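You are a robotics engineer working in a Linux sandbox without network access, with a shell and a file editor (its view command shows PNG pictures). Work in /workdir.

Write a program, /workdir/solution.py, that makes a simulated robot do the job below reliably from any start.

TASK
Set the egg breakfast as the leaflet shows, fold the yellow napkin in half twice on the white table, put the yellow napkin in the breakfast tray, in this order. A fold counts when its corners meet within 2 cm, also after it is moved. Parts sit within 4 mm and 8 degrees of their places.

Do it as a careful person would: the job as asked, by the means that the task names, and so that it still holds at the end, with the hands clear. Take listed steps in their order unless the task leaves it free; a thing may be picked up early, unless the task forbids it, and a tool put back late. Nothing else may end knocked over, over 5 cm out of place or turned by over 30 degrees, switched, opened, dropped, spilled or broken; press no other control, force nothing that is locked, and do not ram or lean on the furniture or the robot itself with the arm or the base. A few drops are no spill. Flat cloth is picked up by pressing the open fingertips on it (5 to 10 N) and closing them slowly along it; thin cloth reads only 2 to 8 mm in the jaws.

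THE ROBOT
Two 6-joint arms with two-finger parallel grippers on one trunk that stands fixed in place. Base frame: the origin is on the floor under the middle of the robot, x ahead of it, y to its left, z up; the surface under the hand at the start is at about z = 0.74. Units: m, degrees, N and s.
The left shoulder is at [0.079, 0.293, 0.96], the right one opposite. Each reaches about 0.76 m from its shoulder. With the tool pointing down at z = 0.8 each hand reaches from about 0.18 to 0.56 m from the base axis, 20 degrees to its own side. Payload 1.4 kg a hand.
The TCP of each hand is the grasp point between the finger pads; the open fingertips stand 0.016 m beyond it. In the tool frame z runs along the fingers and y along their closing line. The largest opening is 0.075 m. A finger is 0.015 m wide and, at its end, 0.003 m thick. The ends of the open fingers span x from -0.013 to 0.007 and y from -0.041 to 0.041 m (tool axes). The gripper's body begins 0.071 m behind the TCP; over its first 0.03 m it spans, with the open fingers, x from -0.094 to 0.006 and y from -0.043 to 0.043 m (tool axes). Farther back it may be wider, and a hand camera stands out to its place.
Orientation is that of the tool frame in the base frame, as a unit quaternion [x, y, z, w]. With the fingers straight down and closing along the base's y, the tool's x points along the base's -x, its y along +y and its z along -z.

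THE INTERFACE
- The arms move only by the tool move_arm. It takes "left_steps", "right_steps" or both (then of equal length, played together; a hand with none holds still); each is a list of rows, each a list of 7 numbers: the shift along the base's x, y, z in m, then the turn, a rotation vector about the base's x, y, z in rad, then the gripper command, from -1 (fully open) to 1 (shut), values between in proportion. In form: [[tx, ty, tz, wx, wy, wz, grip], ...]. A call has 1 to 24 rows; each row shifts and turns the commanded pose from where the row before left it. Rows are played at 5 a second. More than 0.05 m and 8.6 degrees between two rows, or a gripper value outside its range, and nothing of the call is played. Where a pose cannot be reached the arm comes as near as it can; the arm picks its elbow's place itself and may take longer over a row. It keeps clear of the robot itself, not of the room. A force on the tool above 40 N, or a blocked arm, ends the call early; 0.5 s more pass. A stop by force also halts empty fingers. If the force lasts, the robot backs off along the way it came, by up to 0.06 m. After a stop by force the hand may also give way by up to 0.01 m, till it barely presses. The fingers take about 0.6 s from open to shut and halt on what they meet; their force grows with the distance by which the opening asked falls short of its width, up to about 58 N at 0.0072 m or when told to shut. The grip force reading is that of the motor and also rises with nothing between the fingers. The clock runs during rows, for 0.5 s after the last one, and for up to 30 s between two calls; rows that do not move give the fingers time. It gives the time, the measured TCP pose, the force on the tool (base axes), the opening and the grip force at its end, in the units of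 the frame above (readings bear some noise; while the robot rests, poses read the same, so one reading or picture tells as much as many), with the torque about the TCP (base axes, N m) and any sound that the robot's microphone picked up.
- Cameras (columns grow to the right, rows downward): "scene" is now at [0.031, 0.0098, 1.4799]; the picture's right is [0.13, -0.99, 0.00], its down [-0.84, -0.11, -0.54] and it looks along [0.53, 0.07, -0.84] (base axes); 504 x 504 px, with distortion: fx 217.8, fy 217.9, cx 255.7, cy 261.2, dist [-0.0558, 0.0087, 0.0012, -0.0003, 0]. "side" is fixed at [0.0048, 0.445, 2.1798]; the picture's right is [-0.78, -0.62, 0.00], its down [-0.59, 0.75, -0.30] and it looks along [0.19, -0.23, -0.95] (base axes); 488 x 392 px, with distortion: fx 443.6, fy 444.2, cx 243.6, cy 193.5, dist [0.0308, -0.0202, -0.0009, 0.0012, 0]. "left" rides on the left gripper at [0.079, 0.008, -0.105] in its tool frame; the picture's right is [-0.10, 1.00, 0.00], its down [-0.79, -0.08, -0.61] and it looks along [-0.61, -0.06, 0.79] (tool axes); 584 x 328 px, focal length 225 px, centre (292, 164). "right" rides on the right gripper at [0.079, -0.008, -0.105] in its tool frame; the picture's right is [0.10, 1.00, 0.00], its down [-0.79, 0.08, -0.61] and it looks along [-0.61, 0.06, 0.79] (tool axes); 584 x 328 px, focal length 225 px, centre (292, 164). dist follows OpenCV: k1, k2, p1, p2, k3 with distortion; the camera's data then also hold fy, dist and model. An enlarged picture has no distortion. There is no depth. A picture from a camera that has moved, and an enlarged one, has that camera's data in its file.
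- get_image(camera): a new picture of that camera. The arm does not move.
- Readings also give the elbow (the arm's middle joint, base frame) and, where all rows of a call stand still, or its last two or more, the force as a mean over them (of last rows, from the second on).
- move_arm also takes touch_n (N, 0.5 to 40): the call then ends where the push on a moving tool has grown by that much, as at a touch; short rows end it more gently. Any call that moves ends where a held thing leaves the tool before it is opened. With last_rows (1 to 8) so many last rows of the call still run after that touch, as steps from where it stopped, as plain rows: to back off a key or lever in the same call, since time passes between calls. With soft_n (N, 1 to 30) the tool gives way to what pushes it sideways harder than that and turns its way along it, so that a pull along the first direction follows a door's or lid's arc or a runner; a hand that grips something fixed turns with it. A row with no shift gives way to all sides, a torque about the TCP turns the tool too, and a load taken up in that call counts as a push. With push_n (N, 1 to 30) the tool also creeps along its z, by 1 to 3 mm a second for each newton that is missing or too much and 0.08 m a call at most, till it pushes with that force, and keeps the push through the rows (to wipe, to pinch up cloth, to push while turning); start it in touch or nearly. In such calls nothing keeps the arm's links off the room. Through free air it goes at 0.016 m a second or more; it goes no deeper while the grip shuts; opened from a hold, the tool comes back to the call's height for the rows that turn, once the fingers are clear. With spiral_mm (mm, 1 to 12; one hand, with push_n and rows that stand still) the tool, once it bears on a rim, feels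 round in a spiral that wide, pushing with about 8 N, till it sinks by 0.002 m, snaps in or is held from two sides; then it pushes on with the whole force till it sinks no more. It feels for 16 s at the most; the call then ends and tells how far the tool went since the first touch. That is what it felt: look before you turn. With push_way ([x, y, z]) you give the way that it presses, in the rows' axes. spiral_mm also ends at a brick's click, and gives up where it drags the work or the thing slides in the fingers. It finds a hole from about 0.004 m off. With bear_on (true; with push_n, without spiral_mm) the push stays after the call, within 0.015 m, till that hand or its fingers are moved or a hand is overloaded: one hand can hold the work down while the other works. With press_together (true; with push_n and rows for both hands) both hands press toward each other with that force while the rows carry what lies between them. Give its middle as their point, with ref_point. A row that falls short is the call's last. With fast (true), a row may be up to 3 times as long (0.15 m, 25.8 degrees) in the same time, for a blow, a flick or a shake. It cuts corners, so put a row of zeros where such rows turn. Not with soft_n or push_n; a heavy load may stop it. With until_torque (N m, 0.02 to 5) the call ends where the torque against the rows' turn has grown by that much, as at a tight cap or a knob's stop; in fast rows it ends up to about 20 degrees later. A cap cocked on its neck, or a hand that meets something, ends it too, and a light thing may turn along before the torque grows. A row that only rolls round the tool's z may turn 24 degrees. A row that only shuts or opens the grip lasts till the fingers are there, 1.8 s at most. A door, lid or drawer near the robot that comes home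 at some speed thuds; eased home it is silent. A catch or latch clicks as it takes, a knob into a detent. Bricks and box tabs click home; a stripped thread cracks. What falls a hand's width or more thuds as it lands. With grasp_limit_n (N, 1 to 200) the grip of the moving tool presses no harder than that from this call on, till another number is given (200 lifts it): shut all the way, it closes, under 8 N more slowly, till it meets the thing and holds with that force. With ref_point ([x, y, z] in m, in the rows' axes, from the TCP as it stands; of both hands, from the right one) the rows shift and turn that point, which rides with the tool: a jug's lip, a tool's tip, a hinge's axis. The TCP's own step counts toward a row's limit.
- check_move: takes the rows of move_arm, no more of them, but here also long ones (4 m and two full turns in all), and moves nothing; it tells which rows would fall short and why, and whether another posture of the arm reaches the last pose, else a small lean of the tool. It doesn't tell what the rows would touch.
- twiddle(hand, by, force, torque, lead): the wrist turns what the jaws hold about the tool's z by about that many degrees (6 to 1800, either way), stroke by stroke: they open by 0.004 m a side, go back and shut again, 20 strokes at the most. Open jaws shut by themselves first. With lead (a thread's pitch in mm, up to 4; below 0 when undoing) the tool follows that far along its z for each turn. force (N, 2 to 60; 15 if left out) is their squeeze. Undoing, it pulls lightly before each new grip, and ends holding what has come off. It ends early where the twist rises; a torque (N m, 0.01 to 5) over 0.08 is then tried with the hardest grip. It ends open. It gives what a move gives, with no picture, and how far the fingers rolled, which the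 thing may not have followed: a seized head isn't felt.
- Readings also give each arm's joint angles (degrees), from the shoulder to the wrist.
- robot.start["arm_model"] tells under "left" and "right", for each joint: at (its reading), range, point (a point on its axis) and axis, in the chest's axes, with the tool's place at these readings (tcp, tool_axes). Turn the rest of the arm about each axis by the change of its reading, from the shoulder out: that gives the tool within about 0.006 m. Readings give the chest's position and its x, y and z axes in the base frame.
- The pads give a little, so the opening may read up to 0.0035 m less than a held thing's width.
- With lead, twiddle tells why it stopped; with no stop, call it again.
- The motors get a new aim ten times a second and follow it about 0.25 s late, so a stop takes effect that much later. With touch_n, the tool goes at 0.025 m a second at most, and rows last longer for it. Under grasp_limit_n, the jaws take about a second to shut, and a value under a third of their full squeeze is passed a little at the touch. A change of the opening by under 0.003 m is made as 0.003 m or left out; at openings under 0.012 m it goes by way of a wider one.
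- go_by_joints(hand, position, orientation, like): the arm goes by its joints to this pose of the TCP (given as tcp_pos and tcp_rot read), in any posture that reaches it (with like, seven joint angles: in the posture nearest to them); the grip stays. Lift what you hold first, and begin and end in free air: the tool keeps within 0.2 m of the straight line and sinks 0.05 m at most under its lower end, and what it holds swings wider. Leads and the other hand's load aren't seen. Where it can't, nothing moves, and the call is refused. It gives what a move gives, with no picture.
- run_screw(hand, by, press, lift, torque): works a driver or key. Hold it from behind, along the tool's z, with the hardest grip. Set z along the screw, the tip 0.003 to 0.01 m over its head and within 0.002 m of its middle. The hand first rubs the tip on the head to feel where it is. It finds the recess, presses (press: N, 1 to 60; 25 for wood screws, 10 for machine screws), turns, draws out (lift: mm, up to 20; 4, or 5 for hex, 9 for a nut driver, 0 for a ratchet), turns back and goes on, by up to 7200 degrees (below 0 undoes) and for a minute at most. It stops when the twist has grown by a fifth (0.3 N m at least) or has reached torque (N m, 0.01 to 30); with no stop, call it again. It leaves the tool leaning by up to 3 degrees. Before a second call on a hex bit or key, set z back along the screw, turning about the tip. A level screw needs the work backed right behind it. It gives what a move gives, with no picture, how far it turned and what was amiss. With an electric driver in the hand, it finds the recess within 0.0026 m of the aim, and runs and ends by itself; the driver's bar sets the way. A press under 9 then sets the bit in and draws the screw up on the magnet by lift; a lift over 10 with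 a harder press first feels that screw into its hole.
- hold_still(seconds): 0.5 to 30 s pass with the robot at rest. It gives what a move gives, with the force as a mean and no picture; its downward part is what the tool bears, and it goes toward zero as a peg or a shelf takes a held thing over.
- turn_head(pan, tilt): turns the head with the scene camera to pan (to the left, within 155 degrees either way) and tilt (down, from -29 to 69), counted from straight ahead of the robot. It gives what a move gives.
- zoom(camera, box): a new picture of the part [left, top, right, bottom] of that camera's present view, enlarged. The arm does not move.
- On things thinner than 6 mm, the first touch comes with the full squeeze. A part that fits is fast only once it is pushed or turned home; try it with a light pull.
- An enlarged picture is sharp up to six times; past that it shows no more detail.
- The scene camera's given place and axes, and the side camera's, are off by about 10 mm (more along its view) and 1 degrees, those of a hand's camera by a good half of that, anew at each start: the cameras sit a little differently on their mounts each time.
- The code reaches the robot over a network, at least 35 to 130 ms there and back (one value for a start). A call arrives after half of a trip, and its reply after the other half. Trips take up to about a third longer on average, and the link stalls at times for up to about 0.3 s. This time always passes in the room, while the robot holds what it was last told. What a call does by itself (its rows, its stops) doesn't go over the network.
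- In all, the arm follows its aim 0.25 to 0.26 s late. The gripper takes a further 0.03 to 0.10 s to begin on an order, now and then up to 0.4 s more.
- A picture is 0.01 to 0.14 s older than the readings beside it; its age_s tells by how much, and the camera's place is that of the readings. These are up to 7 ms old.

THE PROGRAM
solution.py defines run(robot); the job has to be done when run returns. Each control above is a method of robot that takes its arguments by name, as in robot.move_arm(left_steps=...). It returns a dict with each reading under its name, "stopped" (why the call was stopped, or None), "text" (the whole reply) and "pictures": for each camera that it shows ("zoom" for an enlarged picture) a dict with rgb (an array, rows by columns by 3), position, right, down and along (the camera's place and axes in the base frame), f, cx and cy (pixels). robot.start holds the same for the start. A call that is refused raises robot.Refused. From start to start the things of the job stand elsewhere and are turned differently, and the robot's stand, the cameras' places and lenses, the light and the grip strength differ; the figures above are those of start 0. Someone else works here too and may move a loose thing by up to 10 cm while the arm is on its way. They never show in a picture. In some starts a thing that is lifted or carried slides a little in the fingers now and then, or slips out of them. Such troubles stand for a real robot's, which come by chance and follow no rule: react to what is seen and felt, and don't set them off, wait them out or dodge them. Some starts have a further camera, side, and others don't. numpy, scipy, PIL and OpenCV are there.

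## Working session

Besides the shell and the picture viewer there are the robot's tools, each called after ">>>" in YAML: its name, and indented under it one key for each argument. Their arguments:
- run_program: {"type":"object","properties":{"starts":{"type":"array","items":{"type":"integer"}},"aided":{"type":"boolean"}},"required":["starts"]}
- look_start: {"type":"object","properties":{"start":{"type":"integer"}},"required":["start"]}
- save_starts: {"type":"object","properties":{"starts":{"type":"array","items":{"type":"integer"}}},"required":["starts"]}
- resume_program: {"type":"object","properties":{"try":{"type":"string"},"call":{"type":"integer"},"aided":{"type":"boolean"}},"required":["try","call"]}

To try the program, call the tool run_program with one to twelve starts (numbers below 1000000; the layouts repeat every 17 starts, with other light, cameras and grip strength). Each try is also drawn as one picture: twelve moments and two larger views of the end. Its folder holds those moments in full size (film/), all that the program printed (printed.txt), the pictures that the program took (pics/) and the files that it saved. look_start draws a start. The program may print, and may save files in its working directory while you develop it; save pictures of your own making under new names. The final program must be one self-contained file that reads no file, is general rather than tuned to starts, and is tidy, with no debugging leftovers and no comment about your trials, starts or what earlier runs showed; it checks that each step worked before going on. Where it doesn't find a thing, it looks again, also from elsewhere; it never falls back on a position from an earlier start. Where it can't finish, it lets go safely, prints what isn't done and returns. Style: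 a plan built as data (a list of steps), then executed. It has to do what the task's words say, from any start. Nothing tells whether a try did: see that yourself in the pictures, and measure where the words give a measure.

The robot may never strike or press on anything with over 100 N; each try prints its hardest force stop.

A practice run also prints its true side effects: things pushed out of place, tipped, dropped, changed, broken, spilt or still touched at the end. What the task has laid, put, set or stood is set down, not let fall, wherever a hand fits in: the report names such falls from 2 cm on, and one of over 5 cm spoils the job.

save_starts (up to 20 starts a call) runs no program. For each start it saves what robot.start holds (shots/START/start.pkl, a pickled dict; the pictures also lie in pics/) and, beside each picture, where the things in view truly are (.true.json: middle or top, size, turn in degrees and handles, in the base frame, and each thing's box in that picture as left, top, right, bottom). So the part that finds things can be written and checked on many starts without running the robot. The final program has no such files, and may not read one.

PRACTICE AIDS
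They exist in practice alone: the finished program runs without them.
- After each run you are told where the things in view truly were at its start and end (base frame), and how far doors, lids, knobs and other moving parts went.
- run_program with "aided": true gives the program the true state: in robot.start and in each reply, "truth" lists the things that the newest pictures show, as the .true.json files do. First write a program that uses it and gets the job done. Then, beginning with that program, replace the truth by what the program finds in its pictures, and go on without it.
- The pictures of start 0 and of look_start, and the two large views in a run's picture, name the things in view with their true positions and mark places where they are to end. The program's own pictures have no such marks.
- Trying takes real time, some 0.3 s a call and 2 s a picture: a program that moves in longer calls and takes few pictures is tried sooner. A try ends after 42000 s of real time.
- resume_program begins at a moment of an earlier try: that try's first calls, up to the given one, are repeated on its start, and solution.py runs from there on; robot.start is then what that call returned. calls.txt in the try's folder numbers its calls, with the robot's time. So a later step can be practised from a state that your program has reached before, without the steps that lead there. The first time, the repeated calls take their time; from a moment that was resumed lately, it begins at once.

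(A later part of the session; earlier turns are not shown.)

>>> run_program:
  starts: [255,257,258,259,261,263,264,265,266,268,269,271]
  aided: true

```text
start 255: the program ran to its end; ended at 294 s after 176 calls; force stops 0; side effects: none; picture: runs/036_start255/film.png
truly, at the start (base frame, m): breakfast tray middle [0.46, -0.02, 0.751], turned -96.0 degrees; egg cup middle [0.412, -0.222, 0.765], turned -91.0 degrees; brown boiled egg middle [0.511, -0.377, 0.768], turned -163.0 degrees; egg cup middle [0.43, -0.411, 0.761], turned 118.0 degrees; white boiled egg middle [0.487, -0.224, 0.776], turned -91.0 degrees; salt shaker middle [0.562, -0.225, 0.772], turned -91.0 degrees; pepper shaker middle [0.561, -0.293, 0.772], turned -91.0 degrees; wooden egg spoon middle [0.331, -0.256, 0.756], turned -91.0 degrees; yellow napkin middle [0.44, 0.291, 0.742], its own corners [[0.619, 0.115, 0.74], [0.62, 0.469, 0.74], [0.26, 0.465, 0.74], [0.259, 0.116, 0.74]], 100% lying open; white table top [0.596, -0.19, 0.74], turned 90.0 degrees; breakfast tray top [0.403, -0.014, 0.746], turned -96.0 degrees; egg cup tray middle [0.436, -0.257, 0.748], turned -91.0 degrees
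truly, at the end (base frame, m): breakfast tray middle [0.444, -0.028, 0.751], turned -98.0 degrees; egg cup middle [0.587, 0.038, 0.767], turned -66.0 degrees; brown boiled egg middle [0.587, 0.038, 0.8], turned -112.0 degrees; egg cup middle [0.565, -0.128, 0.767], turned 155.0 degrees; white boiled egg middle [0.565, -0.128, 0.801], turned -81.0 degrees; salt shaker middle [0.579, -0.019, 0.774], turned -59.0 degrees; pepper shaker middle [0.572, -0.072, 0.774], turned -58.0 degrees; wooden egg spoon middle [0.522, -0.04, 0.759], turned -97.0 degrees; yellow napkin middle [0.438, 0.29, 0.741], its own corners [[0.615, 0.108, 0.74], [0.62, 0.467, 0.74], [0.26, 0.469, 0.74], [0.256, 0.114, 0.74]], 100% lying open; white table top [0.596, -0.19, 0.74], turned 90.0 degrees; breakfast tray top [0.387, -0.02, 0.746], turned -98.0 degrees

start 257: the program ran to its end; ended at 282 s after 184 calls; force stops 0; side effects: none; picture: runs/036_start257/film.png
truly, at the start (base frame, m): breakfast tray middle [0.522, -0.155, 0.751], turned -84.0 degrees; egg cup middle [0.528, -0.554, 0.761], turned 168.0 degrees; brown boiled egg middle [0.538, -0.445, 0.776], turned -94.0 degrees; egg cup middle [0.465, -0.41, 0.765], turned 130.0 degrees; white boiled egg middle [0.542, -0.377, 0.776], turned -94.0 degrees; salt shaker middle [0.617, -0.382, 0.772], turned -94.0 degrees; pepper shaker middle [0.613, -0.45, 0.772], turned -94.0 degrees; wooden egg spoon middle [0.385, -0.401, 0.756], turned -94.0 degrees; yellow napkin middle [0.515, 0.129, 0.742], its own corners [[0.693, -0.049, 0.74], [0.696, 0.305, 0.74], [0.336, 0.304, 0.74], [0.333, -0.045, 0.74]], 100% lying open; white table top [0.646, -0.34, 0.74], turned 90.0 degrees; breakfast tray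 top [0.465, -0.162, 0.746], turned -84.0 degrees; egg cup tray middle [0.49, -0.407, 0.748], turned -94.0 degrees
truly, at the end (base frame, m): breakfast tray middle [0.512, -0.157, 0.751], turned -84.0 degrees; egg cup middle [0.637, -0.061, 0.767], turned -137.0 degrees; brown boiled egg middle [0.637, -0.061, 0.801], turned -59.0 degrees; egg cup middle [0.654, -0.227, 0.767], turned 161.0 degrees; white boiled egg middle [0.655, -0.227, 0.801], turned -76.0 degrees; salt shaker middle [0.643, -0.118, 0.774], turned -50.0 degrees; pepper shaker middle [0.647, -0.171, 0.774], turned -78.0 degrees; wooden egg spoon middle [0.59, -0.149, 0.76], turned -84.0 degrees; yellow napkin middle [0.514, 0.129, 0.741], its own corners [[0.689, -0.051, 0.74], [0.696, 0.305, 0.74], [0.336, 0.305, 0.74], [0.331, -0.044, 0.74]], 100% lying open; white table top [0.646, -0.34, 0.74], turned 90.0 degrees; breakfast tray top [0.455, -0.163, 0.746], turned -84.0 degrees

start 258: the program ran to its end; ended at 285 s after 185 calls; force stops 0; side effects: none; picture: runs/036_start258/film.png
truly, at the start (base frame, m): breakfast tray middle [0.502, -0.083, 0.751], turned -82.0 degrees; egg cup middle [0.483, -0.276, 0.765], turned -90.0 degrees; brown boiled egg middle [0.47, -0.344, 0.772], turned -161.0 degrees; egg cup middle [0.489, -0.45, 0.761], turned -88.0 degrees; white boiled egg middle [0.558, -0.276, 0.776], turned -90.0 degrees; salt shaker middle [0.633, -0.276, 0.772], turned -90.0 degrees; pepper shaker middle [0.633, -0.344, 0.772], turned -90.0 degrees; wooden egg spoon middle [0.403, -0.311, 0.756], turned -90.0 degrees; yellow napkin middle [0.484, 0.279, 0.742], its own corners [[0.669, 0.109, 0.74], [0.657, 0.463, 0.74], [0.298, 0.447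, 0.74], [0.309, 0.098, 0.74]], 100% lying open; white table top [0.646, -0.24, 0.74], turned 90.0 degrees; breakfast tray top [0.445, -0.091, 0.746], turned -82.0 degrees; egg cup tray middle [0.508, -0.31, 0.748], turned -90.0 degrees
truly, at the end (base frame, m): breakfast tray middle [0.498, -0.085, 0.751], turned -82.0 degrees; egg cup middle [0.619, 0.016, 0.767], turned -68.0 degrees; brown boiled egg middle [0.619, 0.016, 0.801], turned -130.0 degrees; egg cup middle [0.642, -0.151, 0.767], turned -54.0 degrees; white boiled egg middle [0.642, -0.151, 0.8], turned -76.0 degrees; salt shaker middle [0.626, -0.041, 0.774], turned -48.0 degrees; pepper shaker middle [0.633, -0.094, 0.774], turned -78.0 degrees; wooden egg spoon middle [0.575, -0.077, 0.759], turned -82.0 degrees; yellow napkin middle [0.484, 0.279, 0.742], its own corners [[0.669, 0.109, 0.74], [0.657, 0.463, 0.74], [0.298, 0.447, 0.74], [0.309, 0.098, 0.74]], 100% lying open; white table top [0.646, -0.24, 0.74], turned 90.0 degrees; breakfast tray top [0.441, -0.093, 0.746], turned -82.0 degrees

start 259: the program ran to its end; ended at 522 s after 301 calls; force stops 0; side effects: none; picture: runs/036_start259/film.png
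truly, at the start (base frame, m): breakfast tray middle [0.393, -0.063, 0.751], turned -92.0 degrees; egg cup middle [0.384, -0.296, 0.765], turned 29.0 degrees; brown boiled egg middle [0.45, -0.438, 0.768], turned 110.0 degrees; egg cup middle [0.37, -0.423, 0.761], turned -35.0 degrees; white boiled egg middle [0.461, -0.27, 0.776], turned -89.0 degrees; salt shaker middle [0.536, -0.268, 0.772], turned -89.0 degrees; pepper shaker middle [0.537, -0.336, 0.772], turned -89.0 degrees; wooden egg spoon middle [0.306, -0.308, 0.756], turned -89.0 degrees; yellow napkin middle [0.409, 0.259, 0.742], its own corners [[0.607, 0.104, 0.74], [0.567, 0.456, 0.74], [0.21, 0.412, 0.74], [0.249, 0.064, 0.74]], 100% lying open; white table top [0.546, -0.24, 0.74], turned 90.0 degrees; breakfast tray top [0.336, -0.061, 0.746], turned -92.0 degrees; egg cup tray middle [0.411, -0.305, 0.748], turned -89.0 degrees
truly, at the end (base frame, m): breakfast tray middle [0.389, -0.065, 0.751], turned -92.0 degrees; egg cup middle [0.525, 0.014, 0.767], turned 51.0 degrees; brown boiled egg middle [0.525, 0.014, 0.801], turned 153.0 degrees; egg cup middle [0.52, -0.153, 0.767], turned -54.0 degrees; white boiled egg middle [0.52, -0.153, 0.801], turned -67.0 degrees; salt shaker middle [0.523, -0.043, 0.774], turned -49.0 degrees; pepper shaker middle [0.521, -0.097, 0.774], turned -35.0 degrees; wooden egg spoon middle [0.468, -0.071, 0.759], turned -92.0 degrees; yellow napkin middle [0.409, 0.259, 0.742], its own corners [[0.607, 0.104, 0.74], [0.567, 0.456, 0.74], [0.21, 0.412, 0.74], [0.249, 0.064, 0.74]], 100% lying open; white table top [0.546, -0.24, 0.74], turned 90.0 degrees; breakfast tray top [0.331, -0.063, 0.746], turned -92.0 degrees

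start 261: the program ran to its end; ended at 321 s after 189 calls; force stops 0; side effects: none; picture: runs/036_start261/film.png
truly, at the start (base frame, m): breakfast tray middle [0.467, -0.162, 0.751], turned -89.0 degrees; egg cup middle [0.482, -0.537, 0.761], turned -26.0 degrees; brown boiled egg middle [0.508, -0.444, 0.776], turned -90.0 degrees; egg cup middle [0.407, -0.39, 0.765], turned 98.0 degrees; white boiled egg middle [0.407, -0.529, 0.768], turned 108.0 degrees; salt shaker middle [0.583, -0.376, 0.772], turned -90.0 degrees; pepper shaker middle [0.583, -0.444, 0.772], turned -90.0 degrees; wooden egg spoon middle [0.353, -0.41, 0.756], turned -90.0 degrees; yellow napkin middle [0.442, 0.173, 0.742], its own corners [[0.633, 0.011, 0.74], [0.608, 0.363, 0.74], [0.25, 0.334, 0.74], [0.274, -0.014, 0.74]], 100% lying open; white table top [0.596, -0.34, 0.74], turned 90.0 degrees; breakfast tray top [0.409, -0.162, 0.746], turned -89.0 degrees; egg cup tray middle [0.458, -0.41, 0.748], turned -90.0 degrees
truly, at the end (base frame, m): breakfast tray middle [0.462, -0.164, 0.751], turned -90.0 degrees; egg cup middle [0.595, -0.079, 0.767], turned 21.0 degrees; brown boiled egg middle [0.595, -0.079, 0.8], turned -69.0 degrees; egg cup middle [0.598, -0.247, 0.767], turned 114.0 degrees; white boiled egg middle [0.598, -0.247, 0.801], turned 146.0 degrees; salt shaker middle [0.595, -0.136, 0.774], turned -49.0 degrees; pepper shaker middle [0.596, -0.19, 0.774], turned -10.0 degrees; wooden egg spoon middle [0.542, -0.164, 0.759], turned -90.0 degrees; yellow napkin middle [0.442, 0.173, 0.742], its own corners [[0.633, 0.011, 0.74], [0.608, 0.363, 0.74], [0.25, 0.334, 0.74], [0.274, -0.014, 0.74]], 100% lying open; white table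 top [0.596, -0.34, 0.74], turned 90.0 degrees; breakfast tray top [0.405, -0.164, 0.746], turned -90.0 degrees; egg cup tray middle [0.458, -0.409, 0.748], turned -90.0 degrees

start 263: the program ran to its end; ended at 640 s after 323 calls; force stops 0; side effects: none; picture: runs/036_start263/film.png
truly, at the start (base frame, m): breakfast tray middle [0.491, -0.028, 0.751], turned -94.0 degrees; egg cup middle [0.415, -0.246, 0.765], turned -81.0 degrees; brown boiled egg middle [0.512, -0.378, 0.763], turned 29.0 degrees; egg cup middle [0.426, -0.313, 0.765], turned -81.0 degrees; white boiled egg middle [0.49, -0.235, 0.776], turned -81.0 degrees; salt shaker middle [0.564, -0.223, 0.772], turned -81.0 degrees; pepper shaker middle [0.574, -0.291, 0.772], turned -81.0 degrees; wooden egg spoon middle [0.342, -0.292, 0.756], turned -81.0 degrees; yellow napkin middle [0.48, 0.325, 0.742], its own corners [[0.667, 0.157, 0.74], [0.652, 0.51, 0.74], [0.292, 0.491, 0.74], [0.307, 0.142, 0.74]], 100% lying open; white table top [0.596, -0.19, 0.74], turned 90.0 degrees; breakfast tray top [0.434, -0.025, 0.746], turned -94.0 degrees; egg cup tray middle [0.445, -0.276, 0.748], turned -81.0 degrees
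truly, at the end (base frame, m): breakfast tray middle [0.487, -0.031, 0.751], turned -94.0 degrees; egg cup middle [0.614, -0.124, 0.767], turned -67.0 degrees; brown boiled egg middle [0.626, 0.043, 0.8], turned -177.0 degrees; egg cup middle [0.626, 0.044, 0.767], turned -42.0 degrees; white boiled egg middle [0.614, -0.124, 0.801], turned -78.0 degrees; salt shaker middle [0.456, -0.324, 0.762], turned 88.0 degrees; pepper shaker middle [0.618, -0.068, 0.774], turned -35.0 degrees; wooden egg spoon middle [0.565, -0.036, 0.759], turned -94.0 degrees; yellow napkin middle [0.48, 0.325, 0.742], its own corners [[0.667, 0.157, 0.74], [0.652, 0.51, 0.74], [0.292, 0.491, 0.74], [0.307, 0.142, 0.74]], 100% lying open; white table top [0.596, -0.19, 0.74], turned 90.0 degrees; breakfast tray top [0.429, -0.027, 0.746], turned -94.0 degrees

start 264: the program ran to its end; ended at 462 s after 283 calls; force stops 0; side effects: none; picture: runs/036_start264/film.png
truly, at the start (base frame, m): breakfast tray middle [0.526, -0.123, 0.751], turned -92.0 degrees; egg cup middle [0.513, -0.317, 0.765], turned -172.0 degrees; brown boiled egg middle [0.451, -0.481, 0.768], turned -64.0 degrees; egg cup middle [0.496, -0.393, 0.765], turned -89.0 degrees; white boiled egg middle [0.549, -0.484, 0.768], turned -4.0 degrees; salt shaker middle [0.645, -0.323, 0.772], turned -89.0 degrees; pepper shaker middle [0.646, -0.391, 0.772], turned -89.0 degrees; wooden egg spoon middle [0.416, -0.36, 0.756], turned -89.0 degrees; yellow napkin middle [0.529, 0.217, 0.742], its own corners [[0.695, 0.029, 0.74], [0.72, 0.382, 0.74], [0.361, 0.403, 0.74], [0.336, 0.055, 0.74]], 100% lying open; white table top [0.646, -0.29, 0.74], turned 90.0 degrees; breakfast tray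 top [0.469, -0.121, 0.746], turned -92.0 degrees; egg cup tray middle [0.521, -0.359, 0.748], turned -89.0 degrees
truly, at the end (base frame, m): breakfast tray middle [0.518, -0.125, 0.751], turned -92.0 degrees; egg cup middle [0.649, -0.214, 0.767], turned -159.0 degrees; brown boiled egg middle [0.655, -0.047, 0.8], turned -14.0 degrees; egg cup middle [0.655, -0.047, 0.767], turned -58.0 degrees; white boiled egg middle [0.649, -0.214, 0.801], turned 31.0 degrees; salt shaker middle [0.652, -0.104, 0.774], turned -51.0 degrees; pepper shaker middle [0.65, -0.158, 0.774], turned -27.0 degrees; wooden egg spoon middle [0.597, -0.129, 0.759], turned -93.0 degrees; yellow napkin middle [0.529, 0.217, 0.742], its own corners [[0.695, 0.029, 0.74], [0.72, 0.382, 0.74], [0.361, 0.403, 0.74], [0.336, 0.055, 0.74]], 100% lying open; white table top [0.646, -0.29, 0.74], turned 90.0 degrees; breakfast tray top [0.46, -0.122, 0.746], turned -92.0 degrees

start 265: the program ran to its end; ended at 278 s after 178 calls; force stops 0; side effects: none; picture: runs/036_start265/film.png
truly, at the start (base frame, m): breakfast tray middle [0.525, -0.217, 0.751], turned -93.0 degrees; egg cup middle [0.482, -0.416, 0.765], turned -89.0 degrees; brown boiled egg middle [0.56, -0.587, 0.768], turned 35.0 degrees; egg cup middle [0.452, -0.602, 0.761], turned 121.0 degrees; white boiled egg middle [0.512, -0.475, 0.772], turned -4.0 degrees; salt shaker middle [0.632, -0.412, 0.772], turned -89.0 degrees; pepper shaker middle [0.634, -0.48, 0.772], turned -89.0 degrees; wooden egg spoon middle [0.403, -0.453, 0.756], turned -89.0 degrees; yellow napkin middle [0.523, 0.123, 0.742], its own corners [[0.702, -0.053, 0.74], [0.703, 0.3, 0.74], [0.343, 0.298, 0.74],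 [0.341, -0.052, 0.74]], 100% lying open; white table top [0.646, -0.39, 0.74], turned 90.0 degrees; breakfast tray top [0.467, -0.214, 0.746], turned -93.0 degrees; egg cup tray middle [0.508, -0.45, 0.748], turned -89.0 degrees
truly, at the end (base frame, m): breakfast tray middle [0.514, -0.217, 0.751], turned -94.0 degrees; egg cup middle [0.642, -0.309, 0.767], turned -72.0 degrees; brown boiled egg middle [0.653, -0.142, 0.801], turned 69.0 degrees; egg cup middle [0.654, -0.142, 0.767], turned 172.0 degrees; white boiled egg middle [0.642, -0.309, 0.8], turned 16.0 degrees; salt shaker middle [0.649, -0.199, 0.774], turned -47.0 degrees; pepper shaker middle [0.646, -0.253, 0.774], turned -20.0 degrees; wooden egg spoon middle [0.593, -0.222, 0.759], turned -94.0 degrees; yellow napkin middle [0.523, 0.123, 0.742], its own corners [[0.702, -0.053, 0.74], [0.703, 0.3, 0.74], [0.343, 0.298, 0.74], [0.341, -0.052, 0.74]], 100% lying open; white table top [0.646, -0.39, 0.74], turned 90.0 degrees; breakfast tray top [0.457, -0.214, 0.746], turned -94.0 degrees

start 266: the program ran to its end; ended at 307 s after 182 calls; force stops 0; side effects: none; picture: runs/036_start266/film.png
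truly, at the start (base frame, m): breakfast tray middle [0.406, -0.057, 0.751], turned -89.0 degrees; egg cup middle [0.394, -0.274, 0.765], turned 153.0 degrees; brown boiled egg middle [0.356, -0.457, 0.768], turned 4.0 degrees; egg cup middle [0.39, -0.349, 0.765], turned -87.0 degrees; white boiled egg middle [0.427, -0.465, 0.768], turned 31.0 degrees; salt shaker middle [0.536, -0.274, 0.772], turned -87.0 degrees; pepper shaker middle [0.54, -0.342, 0.772], turned -87.0 degrees; wooden egg spoon middle [0.308, -0.32, 0.756], turned -87.0 degrees; yellow napkin middle [0.393, 0.259, 0.742], its own corners [[0.582, 0.094, 0.74], [0.562, 0.447, 0.74], [0.203, 0.422, 0.74], [0.223, 0.074, 0.74]], 100% lying open; white table top [0.546, -0.24, 0.74], turned 90.0 degrees; breakfast tray top [0.349, -0.058, 0.746], turned -89.0 degrees; egg cup tray middle [0.413, -0.314, 0.748], turned -87.0 degrees
truly, at the end (base frame, m): breakfast tray middle [0.395, -0.062, 0.751], turned -89.0 degrees; egg cup middle [0.53, -0.145, 0.767], turned 173.0 degrees; brown boiled egg middle [0.528, 0.023, 0.8], turned 69.0 degrees; egg cup middle [0.528, 0.023, 0.767], turned -21.0 degrees; white boiled egg middle [0.53, -0.145, 0.801], turned 79.0 degrees; salt shaker middle [0.528, -0.034, 0.774], turned -50.0 degrees; pepper shaker middle [0.528, -0.088, 0.774], turned -33.0 degrees; wooden egg spoon middle [0.474, -0.061, 0.759], turned -89.0 degrees; yellow napkin middle [0.393, 0.259, 0.742], its own corners [[0.582, 0.094, 0.74], [0.562, 0.447, 0.74], [0.203, 0.422, 0.74], [0.223, 0.074, 0.74]], 100% lying open; white table top [0.546, -0.24, 0.74], turned 90.0 degrees; breakfast tray top [0.337, -0.062, 0.746], turned -89.0 degrees

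start 268: the program ran to its end; ended at 334 s after 189 calls; force stops 0; side effects: none; picture: runs/036_start268/film.png
truly, at the start (base frame, m): breakfast tray middle [0.41, -0.108, 0.751], turned 92.0 degrees; egg cup middle [0.356, -0.319, 0.765], turned -115.0 degrees; brown boiled egg middle [0.384, -0.514, 0.768], turned 157.0 degrees; egg cup middle [0.456, -0.465, 0.761], turned 6.0 degrees; white boiled egg middle [0.454, -0.322, 0.776], turned -92.0 degrees; salt shaker middle [0.529, -0.324, 0.772], turned -92.0 degrees; pepper shaker middle [0.527, -0.392, 0.772], turned -92.0 degrees; wooden egg spoon middle [0.298, -0.351, 0.756], turned -92.0 degrees; yellow napkin middle [0.421, 0.199, 0.742], its own corners [[0.6, 0.023, 0.74], [0.601, 0.376, 0.74], [0.24, 0.373, 0.74], [0.24, 0.024, 0.74]], 100% lying open; white table top [0.546, -0.29, 0.74], turned 90.0 degrees; breakfast tray top [0.467, -0.106, 0.746], turned 92.0 degrees; egg cup tray middle [0.403, -0.354, 0.748], turned -92.0 degrees
truly, at the end (base frame, m): breakfast tray middle [0.408, -0.11, 0.751], turned 92.0 degrees; egg cup middle [0.271, -0.032, 0.767], turned -49.0 degrees; brown boiled egg middle [0.277, -0.199, 0.8], turned -86.0 degrees; egg cup middle [0.277, -0.199, 0.767], turned 116.0 degrees; white boiled egg middle [0.271, -0.032, 0.8], turned -26.0 degrees; salt shaker middle [0.275, -0.143, 0.774], turned -24.0 degrees; pepper shaker middle [0.273, -0.089, 0.774], turned -22.0 degrees; wooden egg spoon middle [0.33, -0.115, 0.759], turned 92.0 degrees; yellow napkin middle [0.421, 0.199, 0.742], its own corners [[0.6, 0.023, 0.74], [0.601, 0.376, 0.74], [0.24, 0.373, 0.74], [0.24, 0.024, 0.74]], 100% lying open; white table top [0.546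, -0.29, 0.74], turned 90.0 degrees; breakfast tray top [0.465, -0.108, 0.746], turned 92.0 degrees; egg cup tray middle [0.403, -0.355, 0.748], turned -92.0 degrees

start 269: the program ran to its end; ended at 319 s after 187 calls; force stops 0; side effects: none; picture: runs/036_start269/film.png
truly, at the start (base frame, m): breakfast tray middle [0.477, -0.071, 0.751], turned 92.0 degrees; egg cup middle [0.405, -0.352, 0.765], turned 90.0 degrees; brown boiled egg middle [0.398, -0.307, 0.765], turned 53.0 degrees; egg cup middle [0.5, -0.441, 0.761], turned 12.0 degrees; white boiled egg middle [0.428, -0.456, 0.768], turned -26.0 degrees; salt shaker middle [0.583, -0.276, 0.772], turned -90.0 degrees; pepper shaker middle [0.583, -0.344, 0.772], turned -90.0 degrees; wooden egg spoon middle [0.353, -0.311, 0.756], turned -90.0 degrees; yellow napkin middle [0.471, 0.249, 0.742], its own corners [[0.65, 0.073, 0.74], [0.651, 0.426, 0.74], [0.29, 0.423, 0.74], [0.29, 0.074, 0.74]], 100% lying open; white table top [0.596, -0.24, 0.74], turned 90.0 degrees; breakfast tray top [0.535, -0.069, 0.746], turned 92.0 degrees; egg cup tray middle [0.458, -0.31, 0.748], turned -90.0 degrees
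truly, at the end (base frame, m): breakfast tray middle [0.475, -0.072, 0.751], turned 92.0 degrees; egg cup middle [0.338, 0.006, 0.767], turned -175.0 degrees; brown boiled egg middle [0.343, -0.16, 0.801], turned 29.0 degrees; egg cup middle [0.344, -0.16, 0.767], turned 57.0 degrees; white boiled egg middle [0.338, 0.007, 0.8], turned 49.0 degrees; salt shaker middle [0.341, -0.104, 0.774], turned -48.0 degrees; pepper shaker middle [0.339, -0.05, 0.774], turned -32.0 degrees; wooden egg spoon middle [0.395, -0.077, 0.759], turned 92.0 degrees; yellow napkin middle [0.471, 0.249, 0.742], its own corners [[0.65, 0.073, 0.74], [0.651, 0.426, 0.74], [0.29, 0.423, 0.74], [0.29, 0.074, 0.74]], 100% lying open; white table top [0.596, -0.24, 0.74], turned 90.0 degrees; breakfast tray top [0.532, -0.07, 0.746], turned 92.0 degrees

start 271: the program ran to its end; ended at 317 s after 192 calls; force stops 0; side effects: none; picture: runs/036_start271/film.png
truly, at the start (base frame, m): breakfast tray middle [0.495, -0.242, 0.751], turned -92.0 degrees; egg cup middle [0.439, -0.506, 0.765], turned 89.0 degrees; brown boiled egg middle [0.508, -0.494, 0.776], turned -90.0 degrees; egg cup middle [0.478, -0.614, 0.761], turned 131.0 degrees; white boiled egg middle [0.508, -0.426, 0.776], turned -90.0 degrees; salt shaker middle [0.583, -0.426, 0.772], turned -90.0 degrees; pepper shaker middle [0.583, -0.494, 0.772], turned -90.0 degrees; wooden egg spoon middle [0.353, -0.461, 0.756], turned -90.0 degrees; yellow napkin middle [0.473, 0.112, 0.742], its own corners [[0.623, -0.089, 0.74], [0.678, 0.26, 0.74], [0.321, 0.312, 0.74], [0.267, -0.033, 0.74]], 100% lying open; white table top [0.596, -0.39, 0.74], turned 90.0 degrees; breakfast tray top [0.437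, -0.24, 0.746], turned -92.0 degrees; egg cup tray middle [0.458, -0.46, 0.748], turned -90.0 degrees
truly, at the end (base frame, m): breakfast tray middle [0.482, -0.244, 0.751], turned -92.0 degrees; egg cup middle [0.612, -0.333, 0.767], turned 106.0 degrees; brown boiled egg middle [0.619, -0.165, 0.801], turned -62.0 degrees; egg cup middle [0.619, -0.165, 0.767], turned 179.0 degrees; white boiled egg middle [0.612, -0.333, 0.8], turned -76.0 degrees; salt shaker middle [0.616, -0.222, 0.774], turned -27.0 degrees; pepper shaker middle [0.614, -0.276, 0.774], turned -29.0 degrees; wooden egg spoon middle [0.56, -0.245, 0.759], turned -93.0 degrees; yellow napkin middle [0.473, 0.112, 0.742], its own corners [[0.623, -0.089, 0.74], [0.678, 0.26, 0.74], [0.321, 0.312, 0.74], [0.267, -0.033, 0.74]], 100% lying open; white table top [0.596, -0.39, 0.74], turned 90.0 degrees; breakfast tray top [0.424, -0.242, 0.746], turned -92.0 degrees; egg cup tray middle [0.458, -0.46, 0.748], turned -90.0 degrees
```

```bash
cd /workdir; grep -hE "RESULT|TROUBLE|FAILED|!!" runs/036_start255/log.txt | cut -c1-140; for s in 259 263 264; do echo == $s; grep -hE "RESULT|TROUBLE|FAILED|!!|survey" runs/036_start$s/log.txt | cut -c1-150; done; grep -h END runs/036_start*/log.txt | sed 's/ //g' | cut -c1-200
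```

```text
[36 t=84 r=327] RESULT egg cup True [-0.3, -1.9, 0.2] 0 32 tray [0.458, -0.023]
[59 t=118 r=435] RESULT egg cup True [-0.7, 0.3, 0.2] 0 -107 tray [0.454, -0.024]
[79 t=147 r=552] RESULT salt shaker True [0.6, -1.0, 0.7] 0 39 tray [0.449, -0.026]
[99 t=177 r=662] RESULT pepper shaker True [-1.2, -0.9, 0.7] 0 40 tray [0.444, -0.028]
[126 t=218 r=801] RESULT brown boiled egg True [-1.3, -1.4, -0.8] 3 -15 tray [0.444, -0.028]
[147 t=252 r=923] RESULT white boiled egg True [-1.8, -0.1, 0.2] 0 17 tray [0.444, -0.028]
[175 t=294 r=1056] RESULT wooden egg spoon True [1.0, 0.1, 0.5] 0 1 tray [0.444, -0.028]
== 259
[6 t=7 r=75] survey 2 [(7, 0), (10, 0), (9, 0), (9, 0), (12, 0), (7, 0), (10, 0)]
[16 t=43 r=175] survey 2 [(7, 0), (8, 0), (9, 0), (9, 0), (9, 0), (9, 0), (13, 0)]
[42 t=90 r=319] RESULT egg cup True [-0.7, -0.7, 0.2] 0 145 tray [0.392, -0.064]
[54 t=109 r=370] !! move_arm stopped in row 6 (right hand): the held thing left the tool; the commanded pose is now the measured one
[54 t=109 r=370] TROUBLE a move was stopped: stopped in row 6 (right hand): the held thing left the tool; the commanded pose is now the measured one (
[59 t=116 r=406] survey 2 ['S', (7, 83), (5, 0), (5, 0), (6, 0), (6, 0), (10, 0)]
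[76 t=171 r=623] RESULT egg cup False [-168.7, -0.7, 0.2] 0 145 tray [0.392, -0.064]
[80 t=176 r=645] survey 2 ['S', (6, 80), (4, 0), (5, 0), (8, 0), (5, 0), (11, 0)]
[91 t=202 r=715] !! move_arm stopped in row 6 (right hand): the held thing left the tool; the commanded pose is now the measured one
[91 t=202 r=715] TROUBLE a move was stopped: stopped in row 6 (right hand): the held thing left the tool; the commanded pose is now the measured one (
[96 t=209 r=744] survey 2 ['S', (4, 0), (4, 0), (5, 0), (8, 0), (5, 0), (11, 0)]
[123 t=251 r=884] RESULT egg cup True [-1.6, 0.2, 0.2] 0 39 tray [0.392, -0.064]
[144 t=282 r=1000] RESULT salt shaker True [-0.7, -0.7, 0.7] 0 44 tray [0.39, -0.065]
[168 t=316 r=1126] RESULT pepper shaker True [0.4, -0.8, 0.7] 0 57 tray [0.389, -0.065]
[182 t=339 r=1183] !! move_arm stopped in row 7 (right hand): the held thing left the tool; the commanded pose is now the measured one
[182 t=339 r=1183] TROUBLE a move was stopped: stopped in row 7 (right hand): the held thing left the tool; the commanded pose is now the measured one
[187 t=346 r=1206] survey 2 ['S', 'S', 'S', 'S', (15, 0), (5, 0), (11, 0)]
[225 t=406 r=1385] RESULT brown boiled egg False [-2.8, 1.3, 0.2] 19 -90 tray [0.389, -0.065]
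[251 t=447 r=1521] RESULT brown boiled egg True [0.3, -0.6, 0.2] 1 -115 tray [0.389, -0.065]
[274 t=481 r=1646] RESULT white boiled egg True [-0.6, 0.2, 0.2] 1 25 tray [0.389, -0.065]
[300 t=522 r=1789] RESULT wooden egg spoon True [3.2, 0.4, 0.5] 0 0 tray [0.389, -0.065]
== 263
[6 t=7 r=68] survey 2 [(6, 0), (5, 0), (6, 0), (6, 0), (13, 42), (7, 0), (11, 0)]
[16 t=39 r=171] survey 2 [(4, 0), (5, 0), (3, 0), (4, 0), (15, 41), (5, 0), (10, 0)]
[39 t=84 r=313] RESULT egg cup True [-0.4, -1.4, 0.2] 0 53 tray [0.489, -0.029]
[63 t=117 r=422] RESULT egg cup True [-1.2, 0.3, 0.2] 0 27 tray [0.489, -0.029]
[73 t=133 r=471] !! move_arm stopped in row 9 (right hand): the held thing left the tool; the commanded pose is now the measured one
[73 t=133 r=471] TROUBLE a move was stopped: stopped in row 9 (right hand): the held thing left the tool; the commanded pose is now the measured one (
[83 t=152 r=528] survey 6 ['S', 'S', (12, 95), (3, 0), (12, 42), (4, 0), (10, 0)]
[98 t=182 r=630] RESULT salt shaker False [307.6, -161.3, -1.3] 164 128 tray [0.489, -0.029]
[102 t=189 r=663] survey 2 ['S', 'S', (14, 85), (3, 0), (13, 42), (4, 0), (10, 0)]
[105 t=207 r=706] TROUBLE the salt shaker is not where it was seen ([307.6, -161.3, -1.3], 164, 128)
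[109 t=213 r=733] survey 2 ['S', 'S', (158, 100), (3, 0), (13, 42), (4, 0), (10, 0)]
[112 t=236 r=794] TROUBLE the salt shaker is not where it was seen ([307.6, -161.3, -1.3], 164, 128)
[116 t=242 r=825] survey 2 ['S', 'S', (70, 83), (3, 0), (13, 42), (4, 0), (10, 0)]
[119 t=262 r=870] TROUBLE the salt shaker is not where it was seen ([307.6, -161.3, -1.3], 164, 128)
[123 t=267 r=897] survey 2 ['S', 'S', (141, 106), (3, 0), (12, 42), (4, 0), (10, 0)]
[130 t=292 r=960] TROUBLE the salt shaker is not where it should be ([307.6, -161.3, -1.3], 164, 128)
[134 t=298 r=987] survey 2 ['S', 'S', (14, 85), (3, 0), (13, 42), (4, 0), (10, 0)]
[137 t=316 r=1036] TROUBLE the salt shaker is not where it was seen ([307.6, -161.3, -1.3], 164, 128)
[141 t=322 r=1061] survey 2 ['S', 'S', (141, 106), (3, 0), (13, 42), (4, 0), (10, 0)]
[149 t=349 r=1122] TROUBLE the salt shaker is not where it should be ([307.6, -161.3, -1.3], 164, 128)
[153 t=356 r=1147] survey 2 ['S', 'S', (158, 100), (3, 0), (12, 42), (4, 0), (10, 0)]
[156 t=378 r=1191] TROUBLE the salt shaker is not where it was seen ([307.6, -161.3, -1.3], 164, 128)
[156 t=378 r=1191] FAILED the salt shaker is not in its place
[179 t=409 r=1293] RESULT pepper shaker True [0.8, -0.5, 0.7] 0 59 tray [0.487, -0.031]
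[196 t=440 r=1397] TROUBLE the brown boiled egg lies badly in the fingers ([3.5, -0.1, 24.2], 17, -96)
[205 t=459 r=1463] survey 2 ['S', 'S', (52, 93), 'S', (15, 35), (5, 0), (10, 0)]
[240 t=519 r=1666] RESULT brown boiled egg False [0.6, -1.3, 0.2] 9 -93 tray [0.487, -0.031]
[266 t=557 r=1797] RESULT brown boiled egg True [0.5, -0.3, -0.8] 3 -83 tray [0.487, -0.031]
[293 t=596 r=1926] RESULT white boiled egg True [-0.1, -0.6, 0.2] 2 16 tray [0.487, -0.031]
[322 t=640 r=2103] RESULT wooden egg spoon True [-0.5, -0.6, 0.5] 0 0 tray [0.487, -0.031]
== 264
[5 t=6 r=63] survey 2 [(6, 0), (6, 0), (8, 0), (6, 0), (6, 0), (7, 59), (15, 0)]
[14 t=38 r=142] survey 2 [(5, 0), (5, 0), (4, 0), (3, 0), (3, 0), (5, 62), (15, 0)]
[23 t=66 r=212] !! move_arm stopped in row 9 (right hand): the held thing left the tool; the commanded pose is now the measured one
[23 t=66 r=212] TROUBLE a move was stopped: stopped in row 9 (right hand): the held thing left the tool; the commanded pose is now the measured one ([
[28 t=74 r=243] survey 2 [(4, 0), (5, 0), (4, 0), (3, 0), (3, 0), (5, 63), (15, 0)]
[48 t=111 r=360] RESULT egg cup True [0.3, -0.6, 0.2] 0 35 tray [0.525, -0.123]
[68 t=140 r=455] RESULT egg cup True [0.4, -0.8, 0.2] 0 -65 tray [0.524, -0.123]
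[95 t=176 r=574] RESULT salt shaker True [0.3, 0.3, 0.7] 0 41 tray [0.519, -0.125]
[125 t=217 r=743] RESULT pepper shaker True [1.4, -0.7, 0.7] 0 65 tray [0.518, -0.125]
[154 t=260 r=883] RESULT brown boiled egg True [1.3, 0.4, -0.8] 1 78 tray [0.518, -0.125]
[183 t=304 r=1018] RESULT white boiled egg True [1.4, -0.7, 0.2] 2 125 tray [0.518, -0.125]
[210 t=346 r=1140] RESULT wooden egg spoon False [5.3, -0.6, 0.5] 0 0 tray [0.518, -0.125]
[233 t=384 r=1243] RESULT wooden egg spoon False [7.3, -0.5, 0.5] 0 -1 tray [0.518, -0.125]
[241 t=397 r=1278] TROUBLE the wooden egg spoon is not in the fingers ([6.3, -0.5, 0.5], 0, -1)
[248 t=410 r=1320] survey 2 ['S', 'S', 'S', 'S', 'S', 'S', (4, 0)]
[282 t=461 r=1526] RESULT wooden egg spoon True [1.2, 0.3, 0.5] 0 -1 tray [0.518, -0.125]
[176t=294r=1059]END[([-1.3,-1.4,0.2],0),([-1.8,-0.1,0.2],0),([-0.7,-1.4,0.7],0),([-1.2,-0.9,0.7],0),([-1.3,-1.4,-0.8],3),([-1.8,-0.1,0.2],0),([1.0,0.1,0.5],0)]
[184t=282r=1060]END[([1.6,0.5,0.2],0),([0.5,0.1,0.2],0),([1.9,0.6,0.7],0),([1.0,-1.0,0.7],0),([1.6,0.5,0.2],1),([0.6,1.1,0.2],1),([0.2,-0.4,1.5],0)]
[185t=285r=993]END[([0.8,0.1,0.2],0),([1.4,-0.4,0.2],0),([1.2,-0.9,0.7],0),([0.7,-1.4,0.7],0),([0.8,0.1,0.2],3),([1.4,-0.4,-0.8],0),([2.8,-1.4,0.5],0)]
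[301t=522r=1791]END[([0.3,-0.6,0.2],0),([-0.6,0.2,0.2],0),([0.3,-0.6,0.7],0),([0.4,-0.8,0.7],0),([0.3,-0.6,0.2],1),([-0.6,0.2,0.2],1),([3.2,0.4,0.5],0)]
[189t=320r=1104]END[([-1.0,-0.8,0.2],0),([-1.0,2.2,0.2],0),([-1.0,-0.8,0.7],0),([-1.0,0.2,0.7],0),([-1.0,-0.8,-0.8],1),([-1.0,2.2,0.2],1),([0.0,1.2,0.5],0)]
[323t=640r=2105]END[([-0.5,-0.4,0.2],0),([-0.1,-0.6,0.2],0),([321.4,-144.3,-11.3],97),([0.8,-0.5,0.7],0),([0.5,-0.3,-0.8],3),([-0.1,-0.6,0.2],2),([-0.5,-0.6,0.5],0)]
[283t=461r=1529]END[([1.3,0.4,0.2],0),([0.4,0.2,0.2],0),([1.3,-0.6,0.7],0),([1.4,-0.7,0.7],0),([1.3,0.4,-0.8],1),([0.4,0.2,0.2],1),([1.2,0.3,0.5],0)]
[178t=277r=935]END[([-0.6,0.6,0.2],0),([-1.2,0.3,0.2],0),([-0.4,-0.4,0.7],0),([-0.3,0.4,0.7],0),([-0.5,-0.4,0.2],4),([-1.2,0.3,-0.8],1),([-0.5,0.4,0.5],0)]
[182t=306r=1062]END[([1.3,0.7,0.2],0),([1.3,-0.3,0.2],0),([1.3,-0.3,0.7],0),([1.3,-1.3,0.7],0),([1.3,0.7,-0.8],2),([1.3,-0.3,0.2],1),([0.4,0.2,0.5],0)]
[189t=334r=1157]END[([-0.4,0.2,0.2],0),([-1.3,0.4,0.2],0),([-1.3,0.3,0.7],0),([-1.3,0.4,0.7],0),([-0.4,0.2,-0.8],2),([-1.3,0.4,-0.8],0),([-2.3,-0.7,0.5],0)]
[187t=318r=1090]END[([0.6,0.2,0.2],0),([-1.3,0.4,0.2],0),([-0.3,1.2,0.7],0),([-0.3,1.3,0.7],0),([0.7,1.2,0.2],1),([-0.3,0.4,-0.8],3),([-2.2,1.3,0.5],0)]
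[192t=317r=1137]END[([0.3,0.4,0.2],0),([0.4,-0.8,0.2],0),([0.3,-0.6,0.7],0),([0.4,-0.8,0.7],0),([0.3,0.4,0.2],1),([0.4,-0.8,-0.8],0),([-1.7,-0.8,0.5],0)]
```

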